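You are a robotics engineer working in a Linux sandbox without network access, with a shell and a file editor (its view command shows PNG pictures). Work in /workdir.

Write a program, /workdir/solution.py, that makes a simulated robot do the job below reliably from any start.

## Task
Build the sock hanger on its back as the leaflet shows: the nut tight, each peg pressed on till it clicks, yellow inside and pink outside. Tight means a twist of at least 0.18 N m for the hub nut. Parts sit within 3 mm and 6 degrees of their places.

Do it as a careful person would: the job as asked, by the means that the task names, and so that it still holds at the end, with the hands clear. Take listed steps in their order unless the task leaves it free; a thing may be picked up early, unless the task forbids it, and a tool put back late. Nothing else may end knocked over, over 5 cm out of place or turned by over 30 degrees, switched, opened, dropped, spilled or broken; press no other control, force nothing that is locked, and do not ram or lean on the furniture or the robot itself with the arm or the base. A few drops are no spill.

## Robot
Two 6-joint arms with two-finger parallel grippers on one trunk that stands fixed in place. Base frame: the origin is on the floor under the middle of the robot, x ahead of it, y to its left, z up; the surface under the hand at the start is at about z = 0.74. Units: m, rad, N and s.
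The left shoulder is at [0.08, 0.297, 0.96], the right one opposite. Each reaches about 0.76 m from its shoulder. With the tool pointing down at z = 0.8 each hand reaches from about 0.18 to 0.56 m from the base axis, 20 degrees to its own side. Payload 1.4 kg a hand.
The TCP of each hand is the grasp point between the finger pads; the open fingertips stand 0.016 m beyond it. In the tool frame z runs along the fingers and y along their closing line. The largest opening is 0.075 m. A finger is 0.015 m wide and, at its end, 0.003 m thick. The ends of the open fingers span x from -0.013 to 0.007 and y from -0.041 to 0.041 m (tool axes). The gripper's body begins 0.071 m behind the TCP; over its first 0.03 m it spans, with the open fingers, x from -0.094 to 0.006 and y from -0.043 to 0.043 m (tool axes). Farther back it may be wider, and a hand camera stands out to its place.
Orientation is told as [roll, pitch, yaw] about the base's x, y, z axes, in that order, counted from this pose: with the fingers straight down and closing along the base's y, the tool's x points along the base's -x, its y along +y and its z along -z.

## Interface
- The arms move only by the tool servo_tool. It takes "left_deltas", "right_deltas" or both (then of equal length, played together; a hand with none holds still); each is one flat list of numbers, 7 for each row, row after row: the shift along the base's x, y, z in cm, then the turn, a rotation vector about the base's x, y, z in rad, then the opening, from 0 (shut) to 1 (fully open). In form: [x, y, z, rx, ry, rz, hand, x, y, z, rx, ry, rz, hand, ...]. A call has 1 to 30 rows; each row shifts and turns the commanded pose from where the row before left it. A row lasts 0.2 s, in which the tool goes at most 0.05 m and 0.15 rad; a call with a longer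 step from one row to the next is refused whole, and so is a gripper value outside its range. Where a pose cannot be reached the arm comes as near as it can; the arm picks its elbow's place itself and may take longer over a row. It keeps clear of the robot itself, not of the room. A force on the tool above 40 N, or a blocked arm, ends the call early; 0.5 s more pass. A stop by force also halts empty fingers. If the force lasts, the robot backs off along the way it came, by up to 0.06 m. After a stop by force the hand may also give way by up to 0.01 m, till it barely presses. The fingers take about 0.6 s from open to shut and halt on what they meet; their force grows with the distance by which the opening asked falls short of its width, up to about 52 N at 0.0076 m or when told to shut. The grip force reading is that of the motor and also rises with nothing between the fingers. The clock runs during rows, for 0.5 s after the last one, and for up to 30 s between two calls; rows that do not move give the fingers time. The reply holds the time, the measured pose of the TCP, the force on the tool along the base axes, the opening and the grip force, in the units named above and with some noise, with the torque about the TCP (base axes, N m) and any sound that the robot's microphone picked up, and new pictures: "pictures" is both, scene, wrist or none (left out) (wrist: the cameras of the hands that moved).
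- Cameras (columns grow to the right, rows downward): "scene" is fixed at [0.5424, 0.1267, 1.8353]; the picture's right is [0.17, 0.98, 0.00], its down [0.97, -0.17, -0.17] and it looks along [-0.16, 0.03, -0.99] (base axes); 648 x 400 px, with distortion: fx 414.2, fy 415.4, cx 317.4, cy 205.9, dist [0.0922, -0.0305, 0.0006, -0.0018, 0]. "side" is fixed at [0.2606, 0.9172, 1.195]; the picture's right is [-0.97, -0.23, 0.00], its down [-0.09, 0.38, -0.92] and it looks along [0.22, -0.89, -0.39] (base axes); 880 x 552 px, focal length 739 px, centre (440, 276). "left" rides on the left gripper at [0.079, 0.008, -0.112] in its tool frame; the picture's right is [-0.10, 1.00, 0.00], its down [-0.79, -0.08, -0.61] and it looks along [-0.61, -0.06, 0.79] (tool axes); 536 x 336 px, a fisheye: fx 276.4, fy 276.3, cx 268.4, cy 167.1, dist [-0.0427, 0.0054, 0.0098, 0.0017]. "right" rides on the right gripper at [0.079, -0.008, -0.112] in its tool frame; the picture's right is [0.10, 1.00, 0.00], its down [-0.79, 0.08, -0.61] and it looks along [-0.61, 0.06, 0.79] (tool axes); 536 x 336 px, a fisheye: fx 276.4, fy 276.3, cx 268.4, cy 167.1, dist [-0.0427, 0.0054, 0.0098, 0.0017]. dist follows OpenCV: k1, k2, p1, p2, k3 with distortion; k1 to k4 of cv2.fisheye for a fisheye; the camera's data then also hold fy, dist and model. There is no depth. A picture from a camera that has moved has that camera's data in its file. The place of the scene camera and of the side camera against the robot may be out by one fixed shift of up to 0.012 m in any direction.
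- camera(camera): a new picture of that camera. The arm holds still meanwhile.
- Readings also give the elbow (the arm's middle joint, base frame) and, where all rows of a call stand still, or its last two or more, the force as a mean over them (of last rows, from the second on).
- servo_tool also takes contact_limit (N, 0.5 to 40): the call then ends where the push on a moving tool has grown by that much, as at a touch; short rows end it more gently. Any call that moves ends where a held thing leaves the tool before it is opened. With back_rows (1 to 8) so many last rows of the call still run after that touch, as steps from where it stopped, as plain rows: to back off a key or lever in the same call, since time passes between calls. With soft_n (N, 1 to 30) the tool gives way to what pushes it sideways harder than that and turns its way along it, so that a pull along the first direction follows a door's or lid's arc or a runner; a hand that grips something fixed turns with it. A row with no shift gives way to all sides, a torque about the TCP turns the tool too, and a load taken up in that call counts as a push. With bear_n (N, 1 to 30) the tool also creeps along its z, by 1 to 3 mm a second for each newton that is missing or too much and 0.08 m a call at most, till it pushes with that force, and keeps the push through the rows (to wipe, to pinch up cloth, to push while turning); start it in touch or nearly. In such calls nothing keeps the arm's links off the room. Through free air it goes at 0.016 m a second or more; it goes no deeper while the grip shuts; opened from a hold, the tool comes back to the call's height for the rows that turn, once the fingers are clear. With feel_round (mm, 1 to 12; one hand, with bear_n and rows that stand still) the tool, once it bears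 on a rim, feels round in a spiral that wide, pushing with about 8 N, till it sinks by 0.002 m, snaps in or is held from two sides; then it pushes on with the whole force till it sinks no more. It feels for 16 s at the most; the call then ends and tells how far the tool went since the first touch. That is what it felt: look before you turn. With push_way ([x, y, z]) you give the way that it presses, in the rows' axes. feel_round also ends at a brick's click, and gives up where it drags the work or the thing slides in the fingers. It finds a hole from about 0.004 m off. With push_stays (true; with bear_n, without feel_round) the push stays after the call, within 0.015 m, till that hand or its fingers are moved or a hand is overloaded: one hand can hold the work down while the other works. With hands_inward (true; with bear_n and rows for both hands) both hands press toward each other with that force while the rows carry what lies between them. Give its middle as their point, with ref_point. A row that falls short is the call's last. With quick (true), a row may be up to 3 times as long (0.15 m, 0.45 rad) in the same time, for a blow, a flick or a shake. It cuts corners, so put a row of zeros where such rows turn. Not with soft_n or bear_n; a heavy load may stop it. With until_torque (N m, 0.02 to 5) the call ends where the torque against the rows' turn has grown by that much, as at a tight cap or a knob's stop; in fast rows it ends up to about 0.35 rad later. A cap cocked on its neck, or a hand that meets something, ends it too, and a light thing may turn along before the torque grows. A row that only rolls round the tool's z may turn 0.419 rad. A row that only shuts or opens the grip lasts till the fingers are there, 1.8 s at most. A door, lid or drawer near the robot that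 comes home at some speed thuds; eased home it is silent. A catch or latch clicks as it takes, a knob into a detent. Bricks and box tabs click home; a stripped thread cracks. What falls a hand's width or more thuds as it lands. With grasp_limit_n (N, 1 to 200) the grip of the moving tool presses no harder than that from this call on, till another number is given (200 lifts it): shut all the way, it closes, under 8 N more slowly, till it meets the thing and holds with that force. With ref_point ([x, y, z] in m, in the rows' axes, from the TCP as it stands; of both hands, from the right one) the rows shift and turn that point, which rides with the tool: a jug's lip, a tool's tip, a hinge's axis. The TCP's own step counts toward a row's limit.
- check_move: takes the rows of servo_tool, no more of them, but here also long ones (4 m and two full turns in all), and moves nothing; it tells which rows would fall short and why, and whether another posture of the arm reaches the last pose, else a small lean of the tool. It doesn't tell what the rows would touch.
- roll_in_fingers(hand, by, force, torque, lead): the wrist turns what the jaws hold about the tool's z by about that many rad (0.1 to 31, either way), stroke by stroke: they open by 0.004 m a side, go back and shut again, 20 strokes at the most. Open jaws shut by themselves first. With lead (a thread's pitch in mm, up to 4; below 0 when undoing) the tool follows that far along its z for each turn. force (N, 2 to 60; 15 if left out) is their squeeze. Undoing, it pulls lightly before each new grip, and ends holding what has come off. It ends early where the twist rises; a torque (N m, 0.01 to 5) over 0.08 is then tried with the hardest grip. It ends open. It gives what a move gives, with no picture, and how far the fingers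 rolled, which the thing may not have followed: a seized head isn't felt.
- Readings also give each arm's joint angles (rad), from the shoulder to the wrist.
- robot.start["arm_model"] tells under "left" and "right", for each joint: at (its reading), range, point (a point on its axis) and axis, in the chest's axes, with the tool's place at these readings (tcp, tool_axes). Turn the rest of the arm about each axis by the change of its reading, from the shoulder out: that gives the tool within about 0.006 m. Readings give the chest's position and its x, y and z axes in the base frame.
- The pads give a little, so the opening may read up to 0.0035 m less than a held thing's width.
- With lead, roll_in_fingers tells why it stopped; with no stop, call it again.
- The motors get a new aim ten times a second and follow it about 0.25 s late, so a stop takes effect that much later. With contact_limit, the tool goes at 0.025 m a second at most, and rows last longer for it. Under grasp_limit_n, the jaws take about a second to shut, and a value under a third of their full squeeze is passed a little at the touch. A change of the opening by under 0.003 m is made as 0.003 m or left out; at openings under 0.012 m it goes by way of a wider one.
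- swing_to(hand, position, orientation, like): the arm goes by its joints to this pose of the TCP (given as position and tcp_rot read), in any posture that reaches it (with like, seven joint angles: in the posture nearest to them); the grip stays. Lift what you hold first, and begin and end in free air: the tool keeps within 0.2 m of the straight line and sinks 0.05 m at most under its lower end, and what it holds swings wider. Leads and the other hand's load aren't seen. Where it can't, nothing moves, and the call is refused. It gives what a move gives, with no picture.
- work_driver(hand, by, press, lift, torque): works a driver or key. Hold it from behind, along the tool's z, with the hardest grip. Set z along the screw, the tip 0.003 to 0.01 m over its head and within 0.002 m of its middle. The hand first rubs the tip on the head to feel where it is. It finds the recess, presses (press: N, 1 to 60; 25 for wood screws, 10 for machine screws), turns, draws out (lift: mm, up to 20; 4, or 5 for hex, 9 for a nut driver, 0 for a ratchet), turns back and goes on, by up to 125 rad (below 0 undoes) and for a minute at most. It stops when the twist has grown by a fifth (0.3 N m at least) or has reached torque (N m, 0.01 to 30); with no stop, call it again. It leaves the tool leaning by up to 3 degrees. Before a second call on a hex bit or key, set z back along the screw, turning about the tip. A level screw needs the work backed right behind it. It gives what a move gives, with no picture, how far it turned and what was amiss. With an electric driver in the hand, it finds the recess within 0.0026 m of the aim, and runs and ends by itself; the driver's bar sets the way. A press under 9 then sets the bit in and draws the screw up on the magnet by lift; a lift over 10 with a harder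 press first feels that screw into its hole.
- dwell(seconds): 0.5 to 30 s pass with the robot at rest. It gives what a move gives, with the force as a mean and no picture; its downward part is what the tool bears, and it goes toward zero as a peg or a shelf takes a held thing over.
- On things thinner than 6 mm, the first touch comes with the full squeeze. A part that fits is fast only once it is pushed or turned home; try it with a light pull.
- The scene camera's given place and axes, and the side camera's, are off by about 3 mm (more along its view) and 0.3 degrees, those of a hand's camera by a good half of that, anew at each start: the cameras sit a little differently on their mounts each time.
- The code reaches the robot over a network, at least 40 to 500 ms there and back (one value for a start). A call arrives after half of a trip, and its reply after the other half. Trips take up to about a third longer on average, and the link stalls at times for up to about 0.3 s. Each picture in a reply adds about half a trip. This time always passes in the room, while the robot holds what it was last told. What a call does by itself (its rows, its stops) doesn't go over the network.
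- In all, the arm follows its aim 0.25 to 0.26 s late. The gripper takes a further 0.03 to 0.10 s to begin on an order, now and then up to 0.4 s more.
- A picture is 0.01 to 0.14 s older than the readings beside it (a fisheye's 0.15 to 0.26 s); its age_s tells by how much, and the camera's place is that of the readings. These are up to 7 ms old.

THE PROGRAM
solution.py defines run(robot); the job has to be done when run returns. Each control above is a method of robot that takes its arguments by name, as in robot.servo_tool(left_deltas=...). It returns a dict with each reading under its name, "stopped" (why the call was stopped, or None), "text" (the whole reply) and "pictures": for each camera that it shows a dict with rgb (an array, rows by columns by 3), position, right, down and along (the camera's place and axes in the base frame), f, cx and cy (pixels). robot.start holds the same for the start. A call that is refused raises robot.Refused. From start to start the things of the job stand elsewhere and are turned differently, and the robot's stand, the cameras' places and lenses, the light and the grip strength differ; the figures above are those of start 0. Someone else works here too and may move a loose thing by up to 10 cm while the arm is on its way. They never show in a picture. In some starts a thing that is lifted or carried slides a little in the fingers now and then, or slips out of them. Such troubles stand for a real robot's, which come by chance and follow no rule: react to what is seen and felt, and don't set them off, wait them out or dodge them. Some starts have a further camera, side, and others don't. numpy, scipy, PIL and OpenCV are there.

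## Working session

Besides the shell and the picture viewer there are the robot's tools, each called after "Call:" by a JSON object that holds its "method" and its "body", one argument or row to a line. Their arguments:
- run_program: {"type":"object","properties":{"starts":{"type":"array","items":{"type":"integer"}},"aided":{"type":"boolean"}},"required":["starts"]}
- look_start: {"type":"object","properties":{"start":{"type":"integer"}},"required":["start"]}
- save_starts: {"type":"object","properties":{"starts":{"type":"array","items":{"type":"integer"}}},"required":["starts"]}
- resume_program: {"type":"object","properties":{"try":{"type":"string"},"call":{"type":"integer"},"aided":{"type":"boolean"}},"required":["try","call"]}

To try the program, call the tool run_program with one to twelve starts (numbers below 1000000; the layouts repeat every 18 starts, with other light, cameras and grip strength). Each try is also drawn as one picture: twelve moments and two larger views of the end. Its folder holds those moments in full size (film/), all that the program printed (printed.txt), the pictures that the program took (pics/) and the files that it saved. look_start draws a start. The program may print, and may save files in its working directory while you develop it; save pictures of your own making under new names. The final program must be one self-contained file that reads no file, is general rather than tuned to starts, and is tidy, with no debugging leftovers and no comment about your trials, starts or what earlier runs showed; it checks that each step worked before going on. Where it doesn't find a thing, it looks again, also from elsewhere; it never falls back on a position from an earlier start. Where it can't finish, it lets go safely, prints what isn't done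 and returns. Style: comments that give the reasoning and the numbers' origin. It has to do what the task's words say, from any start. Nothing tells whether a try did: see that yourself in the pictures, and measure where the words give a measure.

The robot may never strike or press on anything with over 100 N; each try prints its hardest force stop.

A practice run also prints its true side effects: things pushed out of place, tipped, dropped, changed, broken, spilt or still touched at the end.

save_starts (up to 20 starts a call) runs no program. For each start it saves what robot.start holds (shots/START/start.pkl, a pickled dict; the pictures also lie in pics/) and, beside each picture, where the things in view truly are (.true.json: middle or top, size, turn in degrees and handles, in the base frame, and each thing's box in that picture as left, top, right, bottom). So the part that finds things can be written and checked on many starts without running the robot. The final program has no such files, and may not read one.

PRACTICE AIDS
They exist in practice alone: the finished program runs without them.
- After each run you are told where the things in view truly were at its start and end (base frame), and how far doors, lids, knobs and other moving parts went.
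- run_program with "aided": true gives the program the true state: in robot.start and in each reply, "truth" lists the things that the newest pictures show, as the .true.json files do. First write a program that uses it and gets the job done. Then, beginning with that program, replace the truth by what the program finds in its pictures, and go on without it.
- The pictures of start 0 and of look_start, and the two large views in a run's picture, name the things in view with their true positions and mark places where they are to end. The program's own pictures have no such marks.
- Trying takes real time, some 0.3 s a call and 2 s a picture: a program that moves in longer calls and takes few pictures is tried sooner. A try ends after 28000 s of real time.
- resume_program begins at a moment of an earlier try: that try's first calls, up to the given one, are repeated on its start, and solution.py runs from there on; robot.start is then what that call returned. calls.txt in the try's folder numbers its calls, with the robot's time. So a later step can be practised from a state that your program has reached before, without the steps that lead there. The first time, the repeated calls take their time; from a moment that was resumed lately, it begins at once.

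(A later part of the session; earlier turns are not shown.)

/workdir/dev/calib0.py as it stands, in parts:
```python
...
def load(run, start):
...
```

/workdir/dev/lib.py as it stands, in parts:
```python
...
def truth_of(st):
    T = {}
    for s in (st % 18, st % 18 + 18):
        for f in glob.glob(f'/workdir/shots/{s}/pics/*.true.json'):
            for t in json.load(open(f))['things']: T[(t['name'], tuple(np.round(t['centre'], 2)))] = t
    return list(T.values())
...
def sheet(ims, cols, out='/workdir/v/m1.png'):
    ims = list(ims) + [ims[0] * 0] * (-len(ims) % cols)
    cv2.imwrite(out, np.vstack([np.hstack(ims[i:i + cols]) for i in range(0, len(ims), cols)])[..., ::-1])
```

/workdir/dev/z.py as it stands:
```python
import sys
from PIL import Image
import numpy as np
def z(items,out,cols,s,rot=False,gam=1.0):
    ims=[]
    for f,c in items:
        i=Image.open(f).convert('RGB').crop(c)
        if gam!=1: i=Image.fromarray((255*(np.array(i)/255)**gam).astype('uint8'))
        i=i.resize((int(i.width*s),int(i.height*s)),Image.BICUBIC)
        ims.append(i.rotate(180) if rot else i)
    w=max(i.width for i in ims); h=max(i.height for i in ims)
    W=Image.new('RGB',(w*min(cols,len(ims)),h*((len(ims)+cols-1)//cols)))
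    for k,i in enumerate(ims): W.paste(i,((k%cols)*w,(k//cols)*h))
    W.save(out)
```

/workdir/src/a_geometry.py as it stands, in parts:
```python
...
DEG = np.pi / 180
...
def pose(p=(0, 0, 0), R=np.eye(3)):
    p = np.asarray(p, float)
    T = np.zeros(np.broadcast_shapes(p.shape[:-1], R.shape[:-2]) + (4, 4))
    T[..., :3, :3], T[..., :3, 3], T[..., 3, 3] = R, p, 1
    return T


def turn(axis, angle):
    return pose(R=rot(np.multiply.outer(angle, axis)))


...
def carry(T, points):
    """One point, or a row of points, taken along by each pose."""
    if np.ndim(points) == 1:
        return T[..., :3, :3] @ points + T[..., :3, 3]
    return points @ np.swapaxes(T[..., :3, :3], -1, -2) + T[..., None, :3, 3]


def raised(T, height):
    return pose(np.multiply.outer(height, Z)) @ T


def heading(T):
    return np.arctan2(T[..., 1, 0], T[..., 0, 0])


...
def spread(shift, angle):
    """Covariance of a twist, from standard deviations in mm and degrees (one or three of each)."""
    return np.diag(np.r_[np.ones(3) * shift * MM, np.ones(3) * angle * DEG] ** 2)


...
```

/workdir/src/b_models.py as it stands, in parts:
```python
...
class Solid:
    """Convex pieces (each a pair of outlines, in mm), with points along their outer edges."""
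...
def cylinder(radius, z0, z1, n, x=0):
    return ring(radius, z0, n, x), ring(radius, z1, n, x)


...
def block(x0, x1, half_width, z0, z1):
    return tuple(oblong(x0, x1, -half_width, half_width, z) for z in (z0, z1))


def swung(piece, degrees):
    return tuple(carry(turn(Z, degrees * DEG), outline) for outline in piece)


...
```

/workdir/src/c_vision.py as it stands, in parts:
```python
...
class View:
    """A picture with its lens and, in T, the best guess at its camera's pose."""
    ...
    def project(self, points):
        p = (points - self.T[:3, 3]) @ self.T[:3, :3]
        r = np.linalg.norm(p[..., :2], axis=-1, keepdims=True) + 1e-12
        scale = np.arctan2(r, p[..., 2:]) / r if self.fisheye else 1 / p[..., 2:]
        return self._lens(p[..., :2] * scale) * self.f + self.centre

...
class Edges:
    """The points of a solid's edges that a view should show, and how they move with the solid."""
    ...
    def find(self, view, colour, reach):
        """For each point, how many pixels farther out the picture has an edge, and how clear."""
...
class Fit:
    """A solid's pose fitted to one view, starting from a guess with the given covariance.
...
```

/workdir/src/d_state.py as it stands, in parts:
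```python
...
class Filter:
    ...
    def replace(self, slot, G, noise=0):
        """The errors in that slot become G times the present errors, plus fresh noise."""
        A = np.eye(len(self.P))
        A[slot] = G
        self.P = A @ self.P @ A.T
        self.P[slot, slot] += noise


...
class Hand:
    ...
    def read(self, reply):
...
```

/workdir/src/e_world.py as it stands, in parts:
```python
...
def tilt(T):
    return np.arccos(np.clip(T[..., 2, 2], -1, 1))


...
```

View /workdir/v/m1.png

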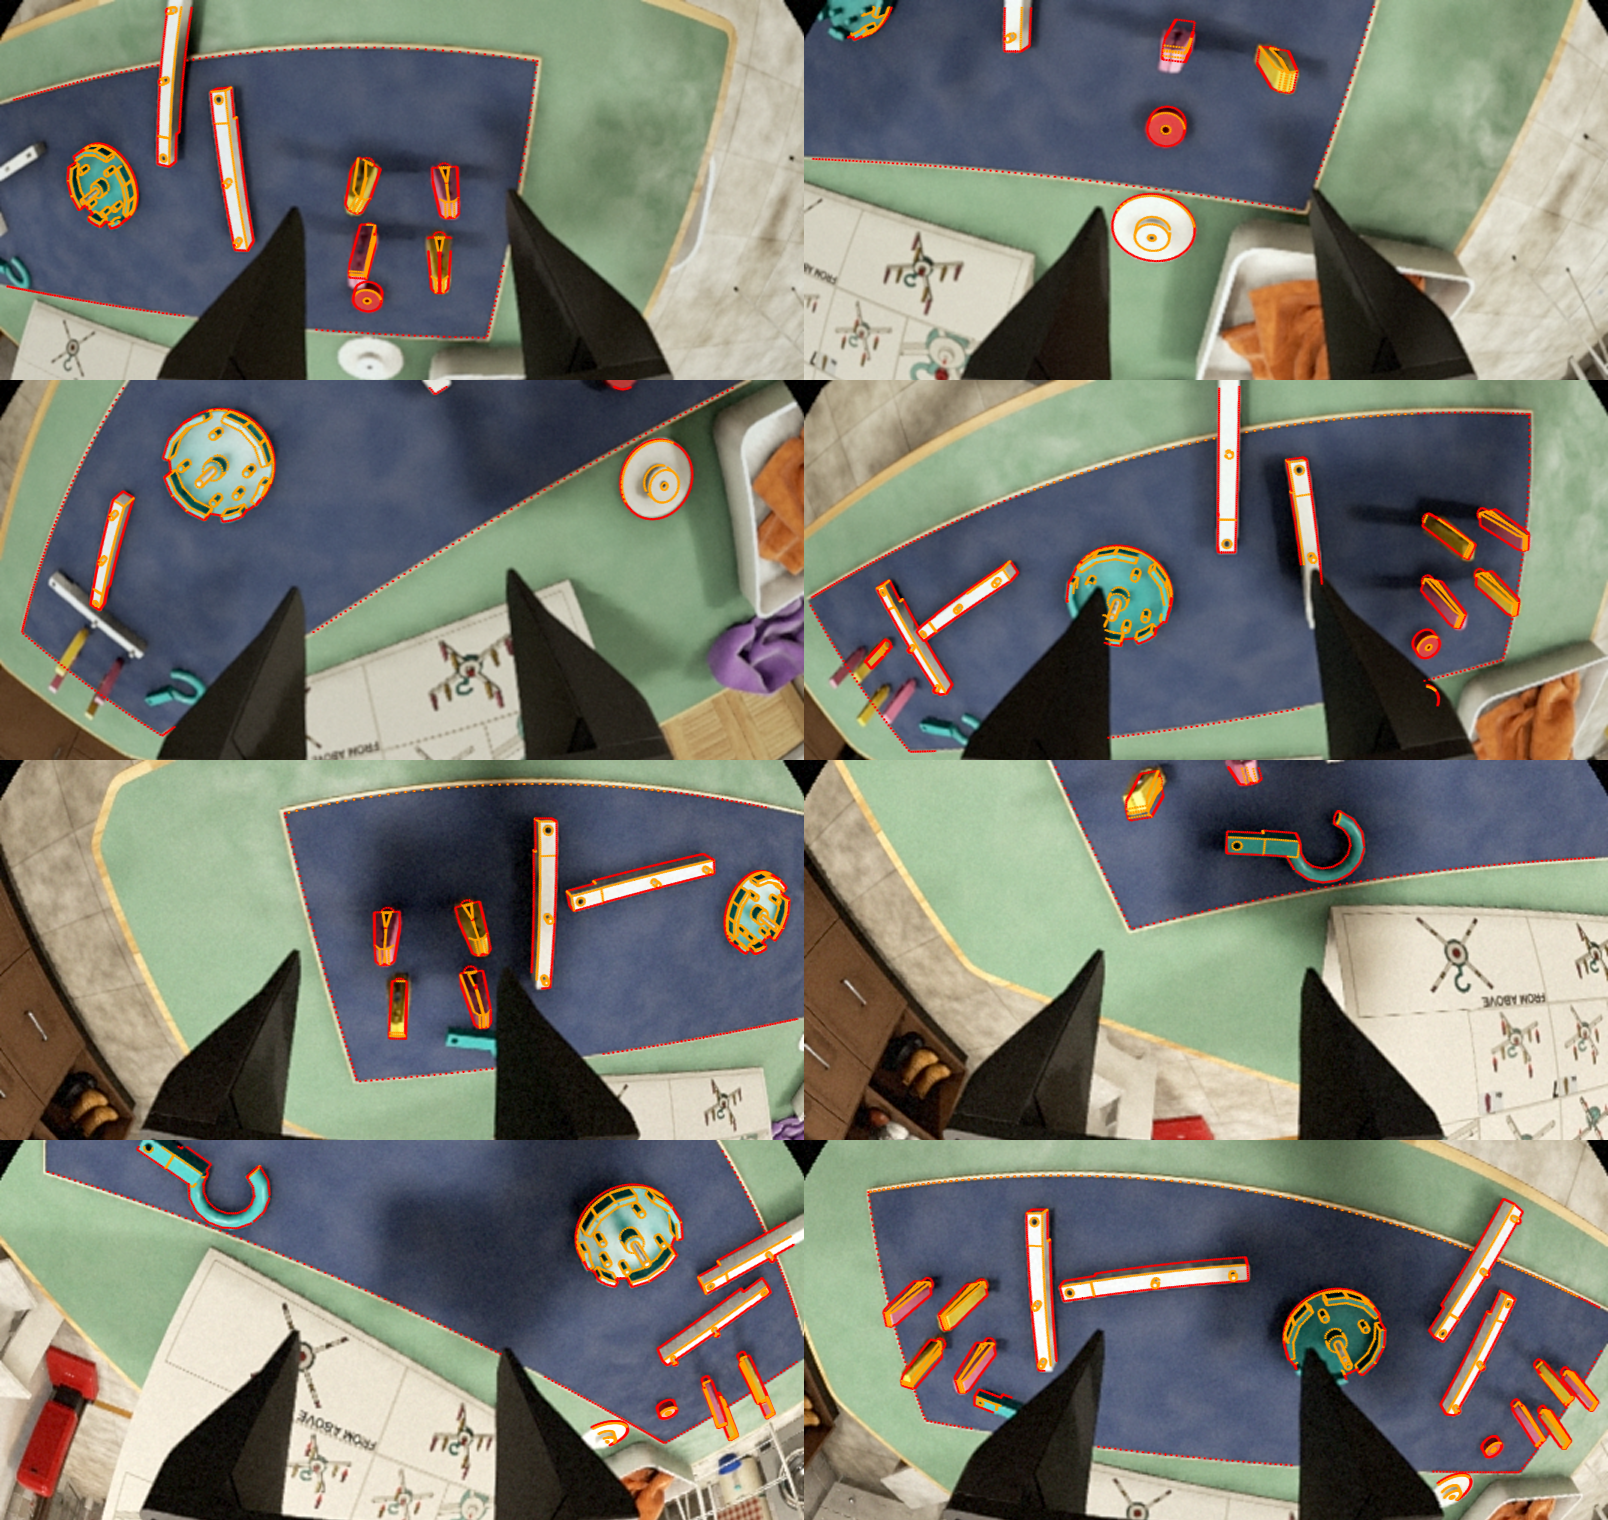

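```bash
cd /workdir && ls runs/002_start1/pics runs/003_start0/pics runs/004_start3/pics runs/006_start3/pics | grep -v json | tr '\n' ' '; cat dev/mont.py; ls runs/006_start3 runs/004_start3; cat runs/006_start3/printed.txt | head -50 | cut -c1-200
```

```text
runs/002_start1/pics: 000_left.png 000_right.png 000_scene.png 000_side.png  runs/003_start0/pics: 000_left.png 000_right.png 000_scene.png 000_side.png 001_left.png 002_left.png 003_left.png 005_left.png 006_left.png 008_left.png 009_left.png 011_left.png 012_left.png 014_left.png 015_left.png 017_left.png 018_left.png 019_left.png 022_right.png 024_right.png 026_left.png 028_left.png  runs/004_start3/pics: 000_left.png 000_right.png 000_scene.png 000_side.png 002_left.png 005_left.png 006_left.png 009_left.png 010_left.png 012_left.png 013_left.png 016_left.png 018_left.png 019_left.png 022_left.png 024_left.png 026_left.png 029_right.png 030_right.png 033_right.png 034_right.png 036_right.png 038_right.png 040_right.png 041_right.png 043_right.png 091_right.png 092_right.png 093_right.png 095_right.png  runs/006_start3/pics: 000_left.png 000_right.png 000_scene.png 000_side.png 001_right.png 005_left.png 006_left.png 009_left.png 010_right.png 012_right.png 015_right.png 016_right.png 026_left.png 028_left.png 030_left.png 032_right.png 033_right.png 036_right.png 037_right.png 047_left.png 048_left.png 051_left.png 052_right.png 054_right.png 057_right.png 058_right.png 068_left.png 070_left.png 072_left.png 074_right.png 075_right.png 078_right.png 079_right.png 089_left.png 097_left.png 101_left.png 102_left.png 108_left.png 116_left.png import sys
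from PIL import Image, ImageDraw
def mont(files, out, cols=3, scale=1, crop=None):
    ims=[Image.open(f).convert('RGB') for f in files]
    if crop: ims=[i.crop(crop) for i in ims]
    ims=[i.resize((int(i.width*scale),int(i.height*scale)),Image.LANCZOS) for i in ims]
    w=max(i.width for i in ims); h=max(i.height for i in ims)
    W=Image.new('RGB',(w*min(cols,len(ims)),h*((len(ims)+cols-1)//cols)))
    for k,i in enumerate(ims):
        ImageDraw.Draw(i).text((2,2),str(files[k]).split('/')[-1],fill=(255,255,0))
        W.paste(i,((k%cols)*w,(k//cols)*h))
    W.save(out)
if __name__=='__main__':
    import argparse
    a=argparse.ArgumentParser(); a.add_argument('files',nargs='+'); a.add_argument('-o',default='v/a.png'); a.add_argument('-c',type=int,default=3); a.add_argument('-s',type=float,default=1); a.add_argument('-k',default=None)
    a=a.parse_args(); mont(a.files,a.o,a.c,a.s,tuple(map(int,a.k.split(','))) if a.k else None)
runs/004_start3:
calls.txt
film
film.png
log.pkl
pics
printed.txt
solution.py

runs/006_start3:
calls.txt
film
film.png
log.pkl
pics
printed.txt
solution.py
ready t 3.9 err mm [ 0.5 -0.4 -0.8] deg [-0.26  0.15 -0.2 ] f [2.  1.1 0.3] w 0.0751 None 
 t 6.1 err mm [-1.6  1.1  0.1] deg [ 0.13 -0.04  0.05] f [-4.3  0.2 -0.8] w 0.0529 None 
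 t 7.6 err mm [-0.2  2.   0.6] deg [ 0.25 -0.09  0.05] f [ 0.1 -0.8  1.9] w 0.0529 None 
disc open t 9.4 err mm [ 0.4  0.6 -0.6] deg [ 0.25 -0.04 -0.07] f [-0.1  0.2  0.3] w 0.0529 None 
disc shut t 11.4 err mm [ 0.5  0.7 -0.6] deg [ 0.13 -0.04 -0.07] f [ 0.2 -0.1  2. ] w 0.0289 None 
52.3 
 t 13.6 err mm [-0.6  1.9 -1.6] deg [0.13 0.08 0.05] f [-2.1  0.9 -1.1] w 0.0289 None 
disc up t 16.0 err mm [-0.2 -0.3 -0.6] deg [-0.19  0.05 -0.34] f [ 0.5 -0.3 -0.9] w 0.0289 None 
disc side t 18.2 err mm [-1.2  1.  -1.1] deg [ 0.09 -0.09  0.19] f [-1.1 -1.2 -0.4] w 0.0751 None 
disc below t 20.6 err mm [-0.   1.  -0.1] deg [-0.26 -0.08  0.12] f [0.1 0.3 1.5] w 0.0751 None 
 t 23.6 err mm [-0.3  0.3 -0.2] deg [-0.03  0.27  0.38] f [ 2.  -1.4  0. ] w 0.0289 None 
disc side2 t 25.8 err mm [ -2.8 -10.1 -13.7] deg [-2.76  3.41 -2.77] f [-1.6 -7.9 -2.5] w 0.0751 None 
ready t 28.0 err mm [-0.7  0.5 -1.2] deg [-0.14  0.15 -0.15] f [-0.6 -0.1 -0.9] w 0.0751 None 
 t 31.1 err mm [ 0.9 -0.8 -0.7] deg [ 0.02  0.08 -0.19] f [-0.3  0.4  0.8] w 0.0289 None 
 t 32.6 err mm [ 0.4 -0.2 -0.6] deg [0.02 0.14 0.22] f [-0.3 -0.5  1.5] w 0.0289 None 
 t 33.9 err mm [ 0.7 -0.3 -0.7] deg [0.02 0.14 0.22] f [ 0.3 -0.8  0.8] w 0.0289 None 
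 t 35.6 err mm [ 0.7 -0.5 -0.7] deg [0.02 0.14 0.22] f [-0.5  0.5  0.3] w 0.0529 None 
 t 37.8 err mm [-0.2 -1.5 -2.3] deg [0.02 0.31 0.1 ] f [-1.4  0.3 -2.4] w 0.0529 None 
 t 39.7 err mm [-0.2 -1.4 -1.9] deg [ 0.08  0.04 -0.17] f [ 2.2 -0.9  0.7] w 0.0337 None 
 t 41.2 err mm [ 1.9 -1.   0.6] deg [-0.15 -0.13 -0.  ] f [ 0.2 -1.6  1.7] w 0.0337 None 
arm open t 43.0 err mm [ 0.5 -0.6 -1.4] deg [-0.03  0.05  0.05] f [0.2 0.  1.6] w 0.0337 None 
arm shut t 45.0 err mm [ 1.  -0.6 -1.4] deg [-0.03  0.04  0.17] f [-2.   0.4  0.4] w 0.0118 None 
52.1 
 t 47.2 err mm [ 1.3 -0.6 -3.1] deg [ 0.08  0.16 -0.  ] f [-0.6  0.2 -1.2] w 0.0118 None 
arm up t 49.4 err mm [ 2.  -3.  -2.3] deg [-0.19 -0.12 -0.17] f [-2.2  0.8 -1.2] w 0.0118 None 
arm side t 51.6 err mm [-2.2  0.2  0.8] deg [-0.29  0.02  0.13] f [-1.7 -1.9 -0.9] w 0.0751 None 
arm below t 54.0 err mm [0.7 0.5 1. ] deg [-0.09 -0.1   0.  ] f [-0.3  0.8  2. ] w 0.0751 None 
 t 57.0 err mm [10.  -0.4 -2.1] deg [ 0.69 -2.09  0.89] f [-0.1  3.3 -1.2] w 0.0118 None 
arm side2 t 59.2 err mm [ -7.3 -13.  -18.9] deg [-3.69  5.75 -3.41] f [ -2.5 -11.   -5.3] w 0.0751 None 
ready t 61.4 err mm [-1.6  2.  -1.6] deg [ 0.16  0.14 -0.23] f [ 0.1  0.2 -1.9] w 0.0751 None 
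 t 64.5 err mm [ 0.3 -1.6 -2. ] deg [-0.03  0.1  -0.29] f [ 2.2 -1.4  0.1] w 0.0118 None 
 t 66.0 err mm [ 0.9  0.2 -2.5] deg [-0.15 -0.13  0.05] f [0.2 0.3 0.3] w 0.0118 None 
 t 67.3 err mm [ 0.3 -0.5 -1.8] deg [-0.03  0.05 -0.18] f [-4.4  0.7  3.9] w 0.0118 None 
 t 69.0 err mm [ 0.1 -0.2 -2.1] deg [-0.03  0.22  0.11] f [-0.4  0.2  1.9] w 0.034 None 
 t 71.2 err mm [-0.9 -1.6 -3.2] deg [-0.03  0.22  0.05] f [ 1.9  0.1 -1.9] w 0.034 None 
 t 72.7 err mm [ 1.8  0.4 -2.3] deg [0.03 0.25 0.1 ] f [-3.4 -0.6  0. ] w 0.034 None 
 t 74.0 err mm [ 2.7 -0.8  0.4] deg [ 0.15  0.13 -0.07] f [-0.3  0.8  1.6] w 0.034 None 
peg open t 75.8 err mm [ 1.8 -1.  -0.8] deg [ 0.09  0.19 -0.07] f [ 0.8  0.7 -0.2] w 0.034 None 
peg shut t 77.8 err mm [ 2.1 -0.8 -1.2] deg [0.09 0.19 0.04] f [1.7 0.3 2.3] w 0.0126 None 
52.2 
 t 79.6 err mm [-0.1 -0.1 -4.5] deg [0.09 0.36 0.1 ] f [ 0.4 -0.8 -0.4] w 0.0126 None 
peg up t 82.3 err mm [ 0.3 -3.3 -1.8] deg [-0.14 -0.13  0.23] f [-2.6  1.6 -1.5] w 0.0126 None 
peg side t 84.6 err mm [-2.6  0.1  0.8] deg [0.   0.   0.34] f [-1.3 -1.3  0.3] w 0.0751 None 
peg below t 87.0 err mm [-1.1  0.4  1.1] deg [-0.12 -0.26  0.01] f [-0.4  0.3  1.8] w 0.0751 None 
 t 90.0 err mm [ 1.1 -1.2 -2.9] deg [0.27 0.23 0.5 ] f [ 3.4 -3.8  1.5] w 0.0126 None 
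peg side2 t 92.1 err mm [ -2.7  -9.4 -11.4] deg [-2.18  3.   -2.77] f [-0.9 -7.8 -3.5] w 0.0751 None 
ready t 94.6 err mm [-0.4  1.   1.1] deg [ 0.06 -0.02  0.11] f [-1.  -0.5 -0.6] w 0.0751 None 
 t 97.6 err mm [ 1.8 -2.8 -4.4] deg [-0.08  0.19  0.32] f [ 4.   0.  -0.2] w 0.0126 None 
 t 98.9 err mm [ 2.1 -2.  -2.3] deg [-0.08  0.13  0.38] f [0.2 0.5 2.4] w 0.0126 None 
 t 100.3 err mm [ 0.8 -1.4  3.5] deg [-0.08  0.31  0.44] f [ 3.2 -1.  24.1] w 0.0126 None 
```

```bash
cd /workdir && python dev/mont.py runs/006_start3/pics/{068_left,070_left,072_left,074_right,075_right,078_right}.png runs/004_start3/pics/{022_left,024_left,026_left}.png runs/003_start0/pics/{012_left,014_left,015_left}.png -c 3 -o v/a.png
```

```text
(no output)
```

View /workdir/v/a.png

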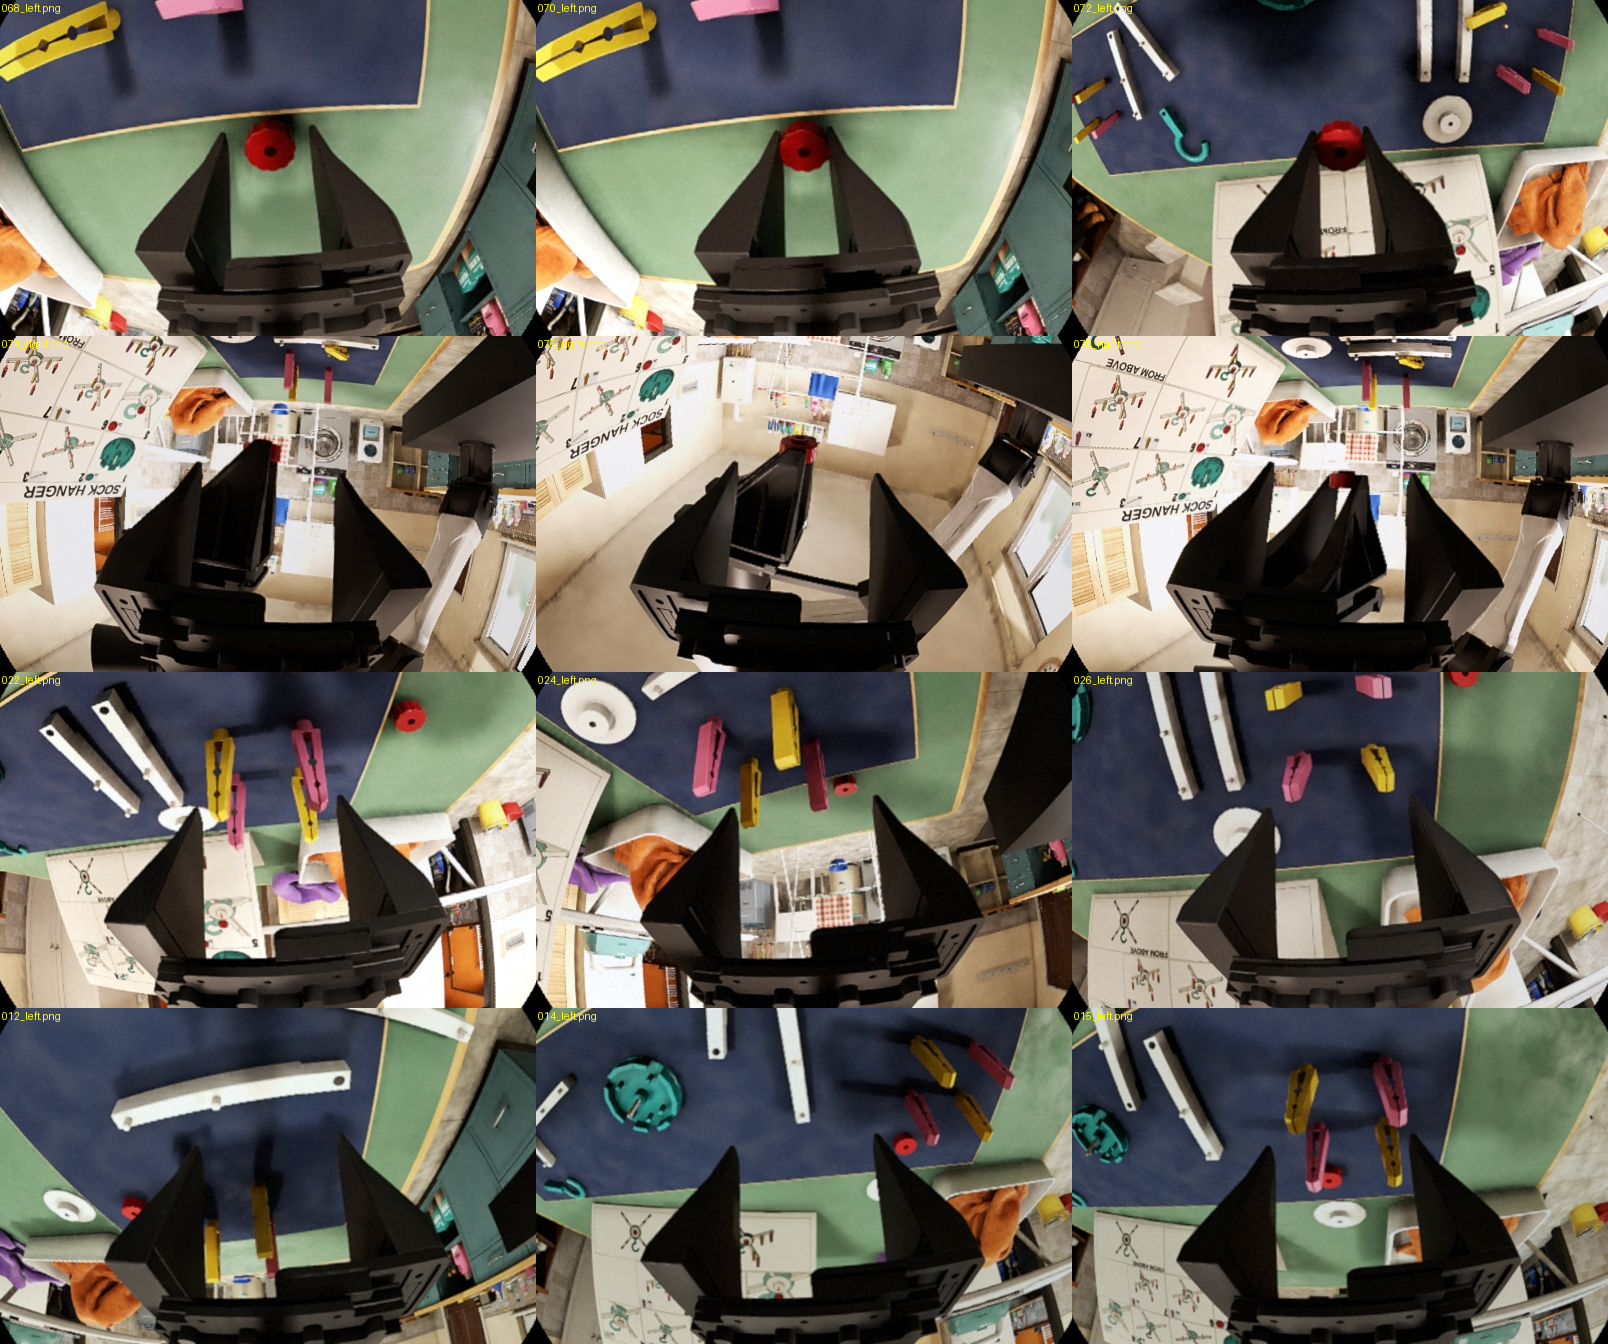

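```bash
cd /workdir && python -c "
import sys; sys.path.insert(0,'dev')
from z import z
z([('runs/004_start3/pics/022_left.png',(185,45,345,185)),('runs/004_start3/pics/024_left.png',(145,10,305,160)),('runs/006_start3/pics/068_left.png',(0,0,160,100)),('runs/006_start3/pics/051_left.png',(190,30,350,190)),('runs/006_start3/pics/052_right.png',(190,30,350,190)),('runs/006_start3/pics/057_right.png',(190,60,350,220))],'v/a.png',3,3.5,gam=0.8)"
```

```text
(no output)
```

View /workdir/v/a.png

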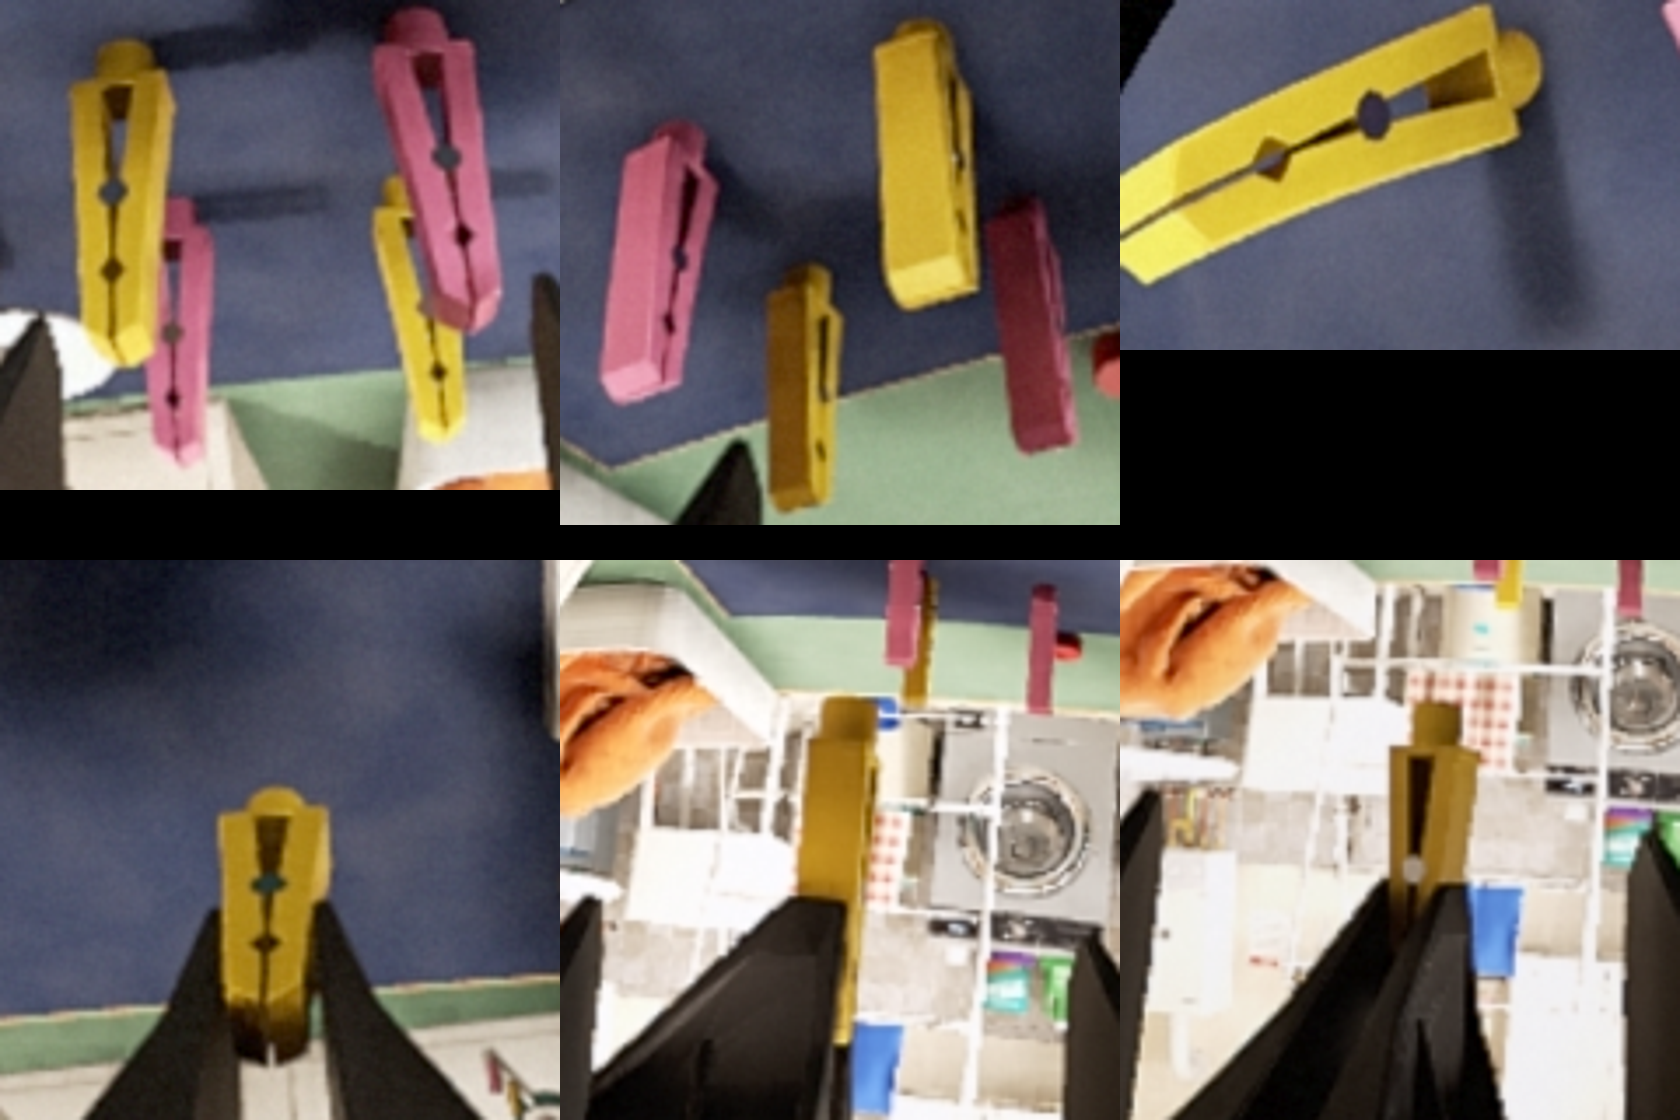

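```bash
cd /workdir/dev && python - <<'E'
from lib import *
print([ {k:t[k] for k in t if k!='box'} for t in truth_of(3) if 'peg' in t['name']][:2])
def load_view(f):
    j=json.load(open(f.replace('.png','.json'))); 
    return j
print(load_view('/workdir/runs/004_start3/pics/022_left.png'))
E
```

```text
[{'name': 'yellow hanger peg', 'centre': [0.32, 0.285, 0.78], 'size': [0.019, 0.012, 0.067], 'yaw': -90.0, 'tilt': 0, 'foot_top_z': [0.747, 0.814]}, {'name': 'yellow hanger peg', 'centre': [0.38, 0.345, 0.78], 'size': [0.019, 0.012, 0.067], 'yaw': -90.0, 'tilt': 0, 'foot_top_z': [0.747, 0.814]}]
{'position': [0.1701, 0.3226, 0.8857], 'right': [0.0881, 0.9944, 0.0585], 'down': [0.3059, -0.0828, 0.9484], 'along': [0.948, -0.0657, -0.3115], 'f': 276.4, 'cx': 268.4, 'cy': 167.1, 'fy': 276.3, 'dist': [-0.0427, 0.0054, 0.0098, 0.0017], 'model': 'fisheye', 'age_s': 0.228}
```

```bash
cd /workdir/dev && cat > pegfit.py <<'E'
from lib import *
from scipy.optimize import least_squares
def load_view(f):
    j=json.load(open(f.replace('.png','.json'))); j['rgb']=cv2.imread(f)[...,::-1]; return View(j)
P0=dict(sr=5.2,sh=10.1,bt=12.1,bw=9.3,th=5.9,tw=6.1,tz=62.1,rw=2.8,sw=2.9,sz=36.1)
def model(sr,sh,bt,bw,th,tw,tz,rw,sw,sz):
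    jaw = np.array([(sw, bt), (bw, bt), (tw, tz), (rw, 67), (0.35, 67), (0.35, sz)])
    jaw = tuple(np.insert(jaw, 1, y, 1) for y in (-th, th))
    return Solid([cylinder(sr, 0, sh, 16), block(-bw, bw, th, sh, bt), jaw, swung(jaw, 180)])
R='/workdir/runs/'
obs=[(R+'004_start3/pics/022_left.png','yellow',(220.7,59.3),(220.7,146.4)),(R+'004_start3/pics/022_left.png','pink',(302.7,50.7),(320.7,136.4)),
(R+'004_start3/pics/024_left.png','yellow',(247.9,20),(250.7,94.3)),(R+'004_start3/pics/024_left.png','pink',(179.3,48.6),(167.9,121.4)),
(R+'006_start3/pics/051_left.png','yellow',(268.6,100),(267.7,171))]
S=model(**P0); items=[]
for f,c,b,t in obs:
    v=load_view(f); v.T=raised(v.T,0.3)
    p0=v.T[:3,3]+v.T[:3,2]*0.15
    r=least_squares(lambda x:np.r_[(v.project(np.array([x,x+[0,0,.067]]))-[b,t]).ravel()],p0)
    T=pose(r.x)@turn(Z,np.pi/2)
    for k in range(3): fit=Fit(v,S,c,T,spread(2,4 if k<2 else 2),[]); T=fit.T
    print(fit.support, tilt(T)/DEG, heading(T)/DEG); items.append([v,c,T])
def draw(S):
    ims=[]
    for v,c,T in items:
        ctr=v.project(carry(T,S.middle)); x0,y0=int(ctr[0])-35,max(0,int(ctr[1])-58); sc=5
        im=cv2.resize((255*(v.rgb[y0:y0+116,x0:x0+70]/255)**0.7).astype(np.uint8),None,fx=sc,fy=sc,interpolation=cv2.INTER_CUBIC)
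        e=Edges(v,S,T,[])
        for px,ol in zip(e.pixels,e.outline): cv2.circle(im,tuple(int(q) for q in ((px-[x0,y0]+0.5)*sc-0.5)*16),20,(0,255,255) if ol else (0,0,255),-1,cv2.LINE_AA,4)
        ims.append(im)
    return ims
sheet(draw(S),5)
E
python pegfit.py
```

```text
0.7107147534770661 0.9887799879084667 81.62585223976637
0.6652040695421452 1.638265183916276 95.67639544528272
0.6588743373547237 2.8345014604190313 78.83818998616427
0.717906637238633 7.010141968529112 87.68831151126494
0.4089314692039035 1.9218381826086528 84.28912360058841
```

View /workdir/v/m1.png

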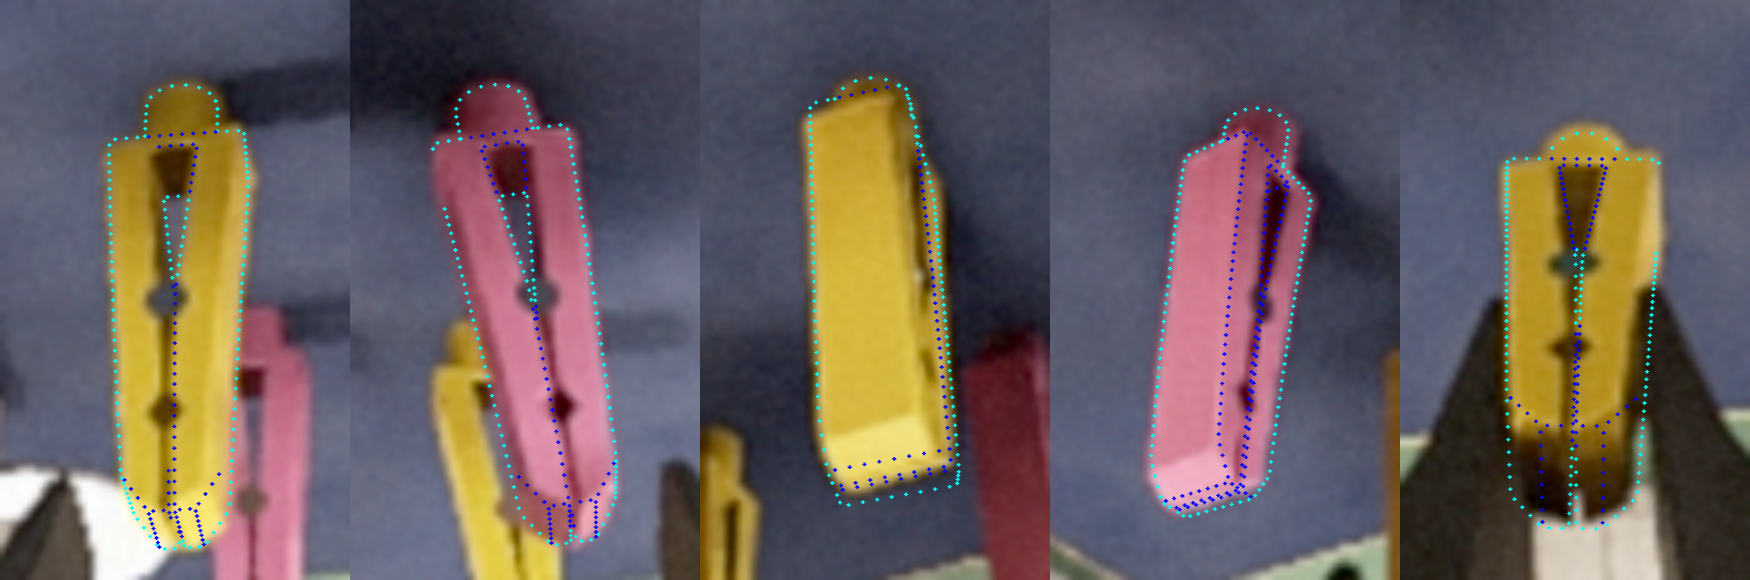

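```bash
cd /workdir/dev && cat >> pegfit.py <<'E'
from scipy.optimize import minimize
# manual corner correspondences (zoomed sheet coords -> pixel), solved for shape + poses
orig=[]
for v,c,T in items:
    ctr=v.project(carry(T,S.middle)); orig.append(np.array([int(ctr[0])-35,max(0,int(ctr[1])-58)]))
print(orig)
ims=[]
for (v,c,T),(x0,y0) in zip(items,orig):
    g=v.rgb[y0:y0+116,x0:x0+70]; g=cv2.resize(g,None,fx=5,fy=5,interpolation=cv2.INTER_CUBIC)
    g=g+1.5*(g-cv2.GaussianBlur(g,(0,0),8)); im=np.uint8(np.clip(g*1.15,0,255))
    for k in range(0,580,50): im[k,:8]=255; im[:8,min(k,349)]=255
    ims.append(im)
sheet(ims,5)
E
python pegfit.py
```

```text
0.7107147534770661 0.9887799879084667 81.62585223976637
0.6652040695421452 1.638265183916276 95.67639544528272
0.6588743373547237 2.8345014604190313 78.83818998616427
0.717906637238633 7.010141968529112 87.68831151126494
0.4089314692039035 1.9218381826086528 84.28912360058841
[array([184,  40]), array([275,  31]), array([214,   0]), array([137,  23]), array([232,  70])]
```

View /workdir/v/m1.png

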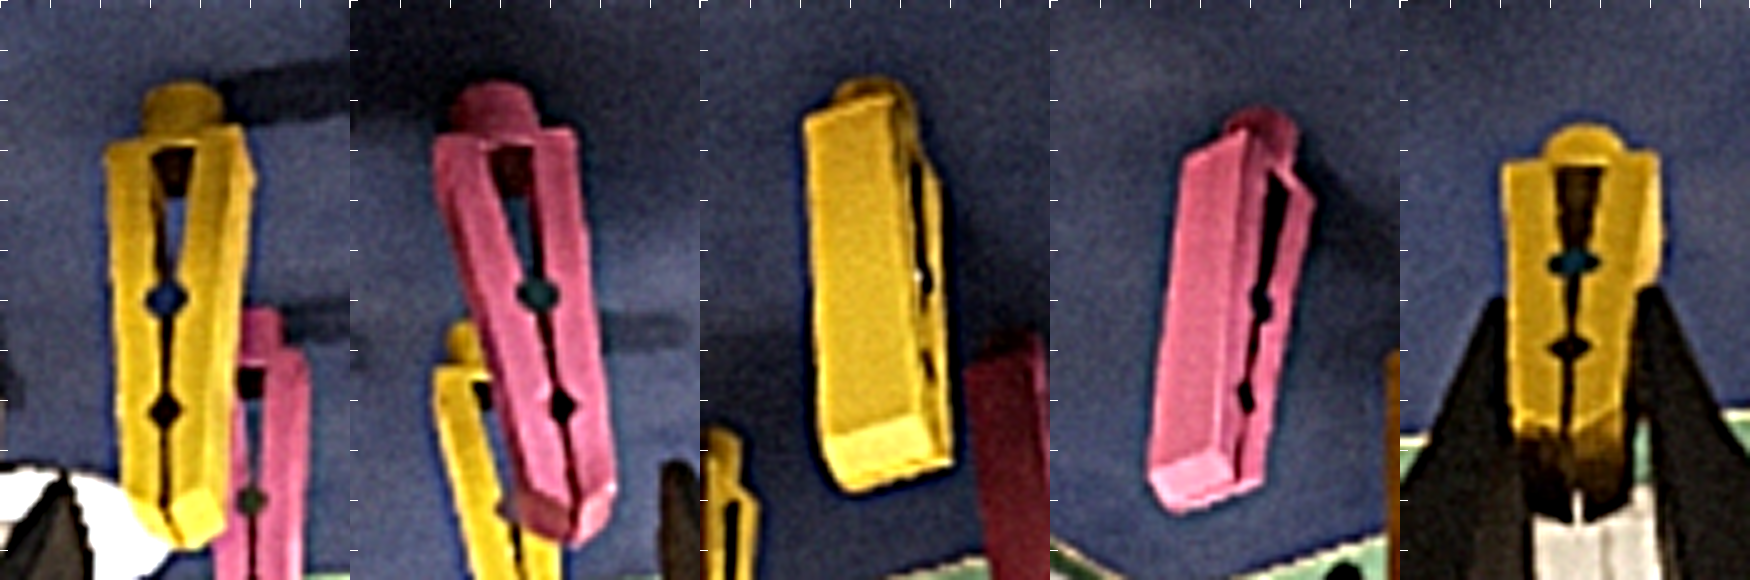

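```bash
cd /workdir/dev && python - <<'E'
src=open('pegfit.py').read().split('from scipy.optimize import minimize')[0]
exec(src)
P=dict(sr=5.8,sh=10.1,bt=12.1,bw=9.3,th=5.3,tw=6.0,tz=61,rw=0.9,sw=2.9,sz=38)
items=items[:4]
for it in items: it[2]=pose(it[2][:3,3])@turn(Z,np.pi/2)
def cost(P,update=False):
    S=model(**P); tot=0
    for it in items:
        v,c,T=it
        for k in range(2):
            f=Fit(v,S,c,T,spread(1.0,[2,2,2]),[]); T=f.T
        e=Edges(v,S,T,[]); found,clear=e.find(v,c,3)
        m=e.outline&~e.sunk
        tot+=np.minimum(found[m]**2,2.25).mean()+0.3*np.minimum(found[~e.outline]**2,2.25).mean()+0.002*((heading(T)/DEG-90)**2)
        if update: it[2]=T
    return tot
for it in range(5):
    cost(P,True); best=cost(P)
    for k in P:
        if k in('sz',): continue
        for d in (0.5,-0.5,0.2,-0.2):
            Q=dict(P); Q[k]=round(Q[k]+d*(2 if k=='tz' else 1),2)
            if Q['rw']<0.4: continue
            c=cost(Q)
            if c<best-0.005: best,P=c,Q
    print(round(best,3),P,[round(heading(i[2])/DEG) for i in items])
cost(P,True); sheet(draw(model(**P)),4)
E
```

```text
0.7107147534770661 0.9887799879084667 81.62585223976637
0.6652040695421452 1.638265183916276 95.67639544528272
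0.6588743373547237 2.8345014604190313 78.83818998616427
0.717906637238633 7.010141968529112 87.68831151126494
0.4089314692039035 1.9218381826086528 84.28912360058841
2.425 {'sr': 5.8, 'sh': 9.4, 'bt': 12.3, 'bw': 9.3, 'th': 5.3, 'tw': 5.5, 'tz': 62.4, 'rw': 0.6, 'sw': 3.6, 'sz': 38} [91, 95, 87, 90]
2.231 {'sr': 5.8, 'sh': 8.9, 'bt': 12.1, 'bw': 9.3, 'th': 5.3, 'tw': 5.0, 'tz': 62.4, 'rw': 0.4, 'sw': 3.6, 'sz': 38} [91, 93, 87, 90]
2.105 {'sr': 6.0, 'sh': 8.9, 'bt': 12.1, 'bw': 9.3, 'th': 5.5, 'tw': 5.0, 'tz': 62.4, 'rw': 0.4, 'sw': 3.6, 'sz': 38} [91, 89, 88, 90]
2.065 {'sr': 6.2, 'sh': 9.1, 'bt': 12.1, 'bw': 9.1, 'th': 5.5, 'tw': 5.0, 'tz': 62.4, 'rw': 0.4, 'sw': 3.8, 'sz': 38} [91, 89, 88, 90]
2.061 {'sr': 6.0, 'sh': 9.1, 'bt': 12.1, 'bw': 9.1, 'th': 5.5, 'tw': 5.0, 'tz': 62.4, 'rw': 0.4, 'sw': 3.8, 'sz': 38} [91, 89, 88, 91]
```

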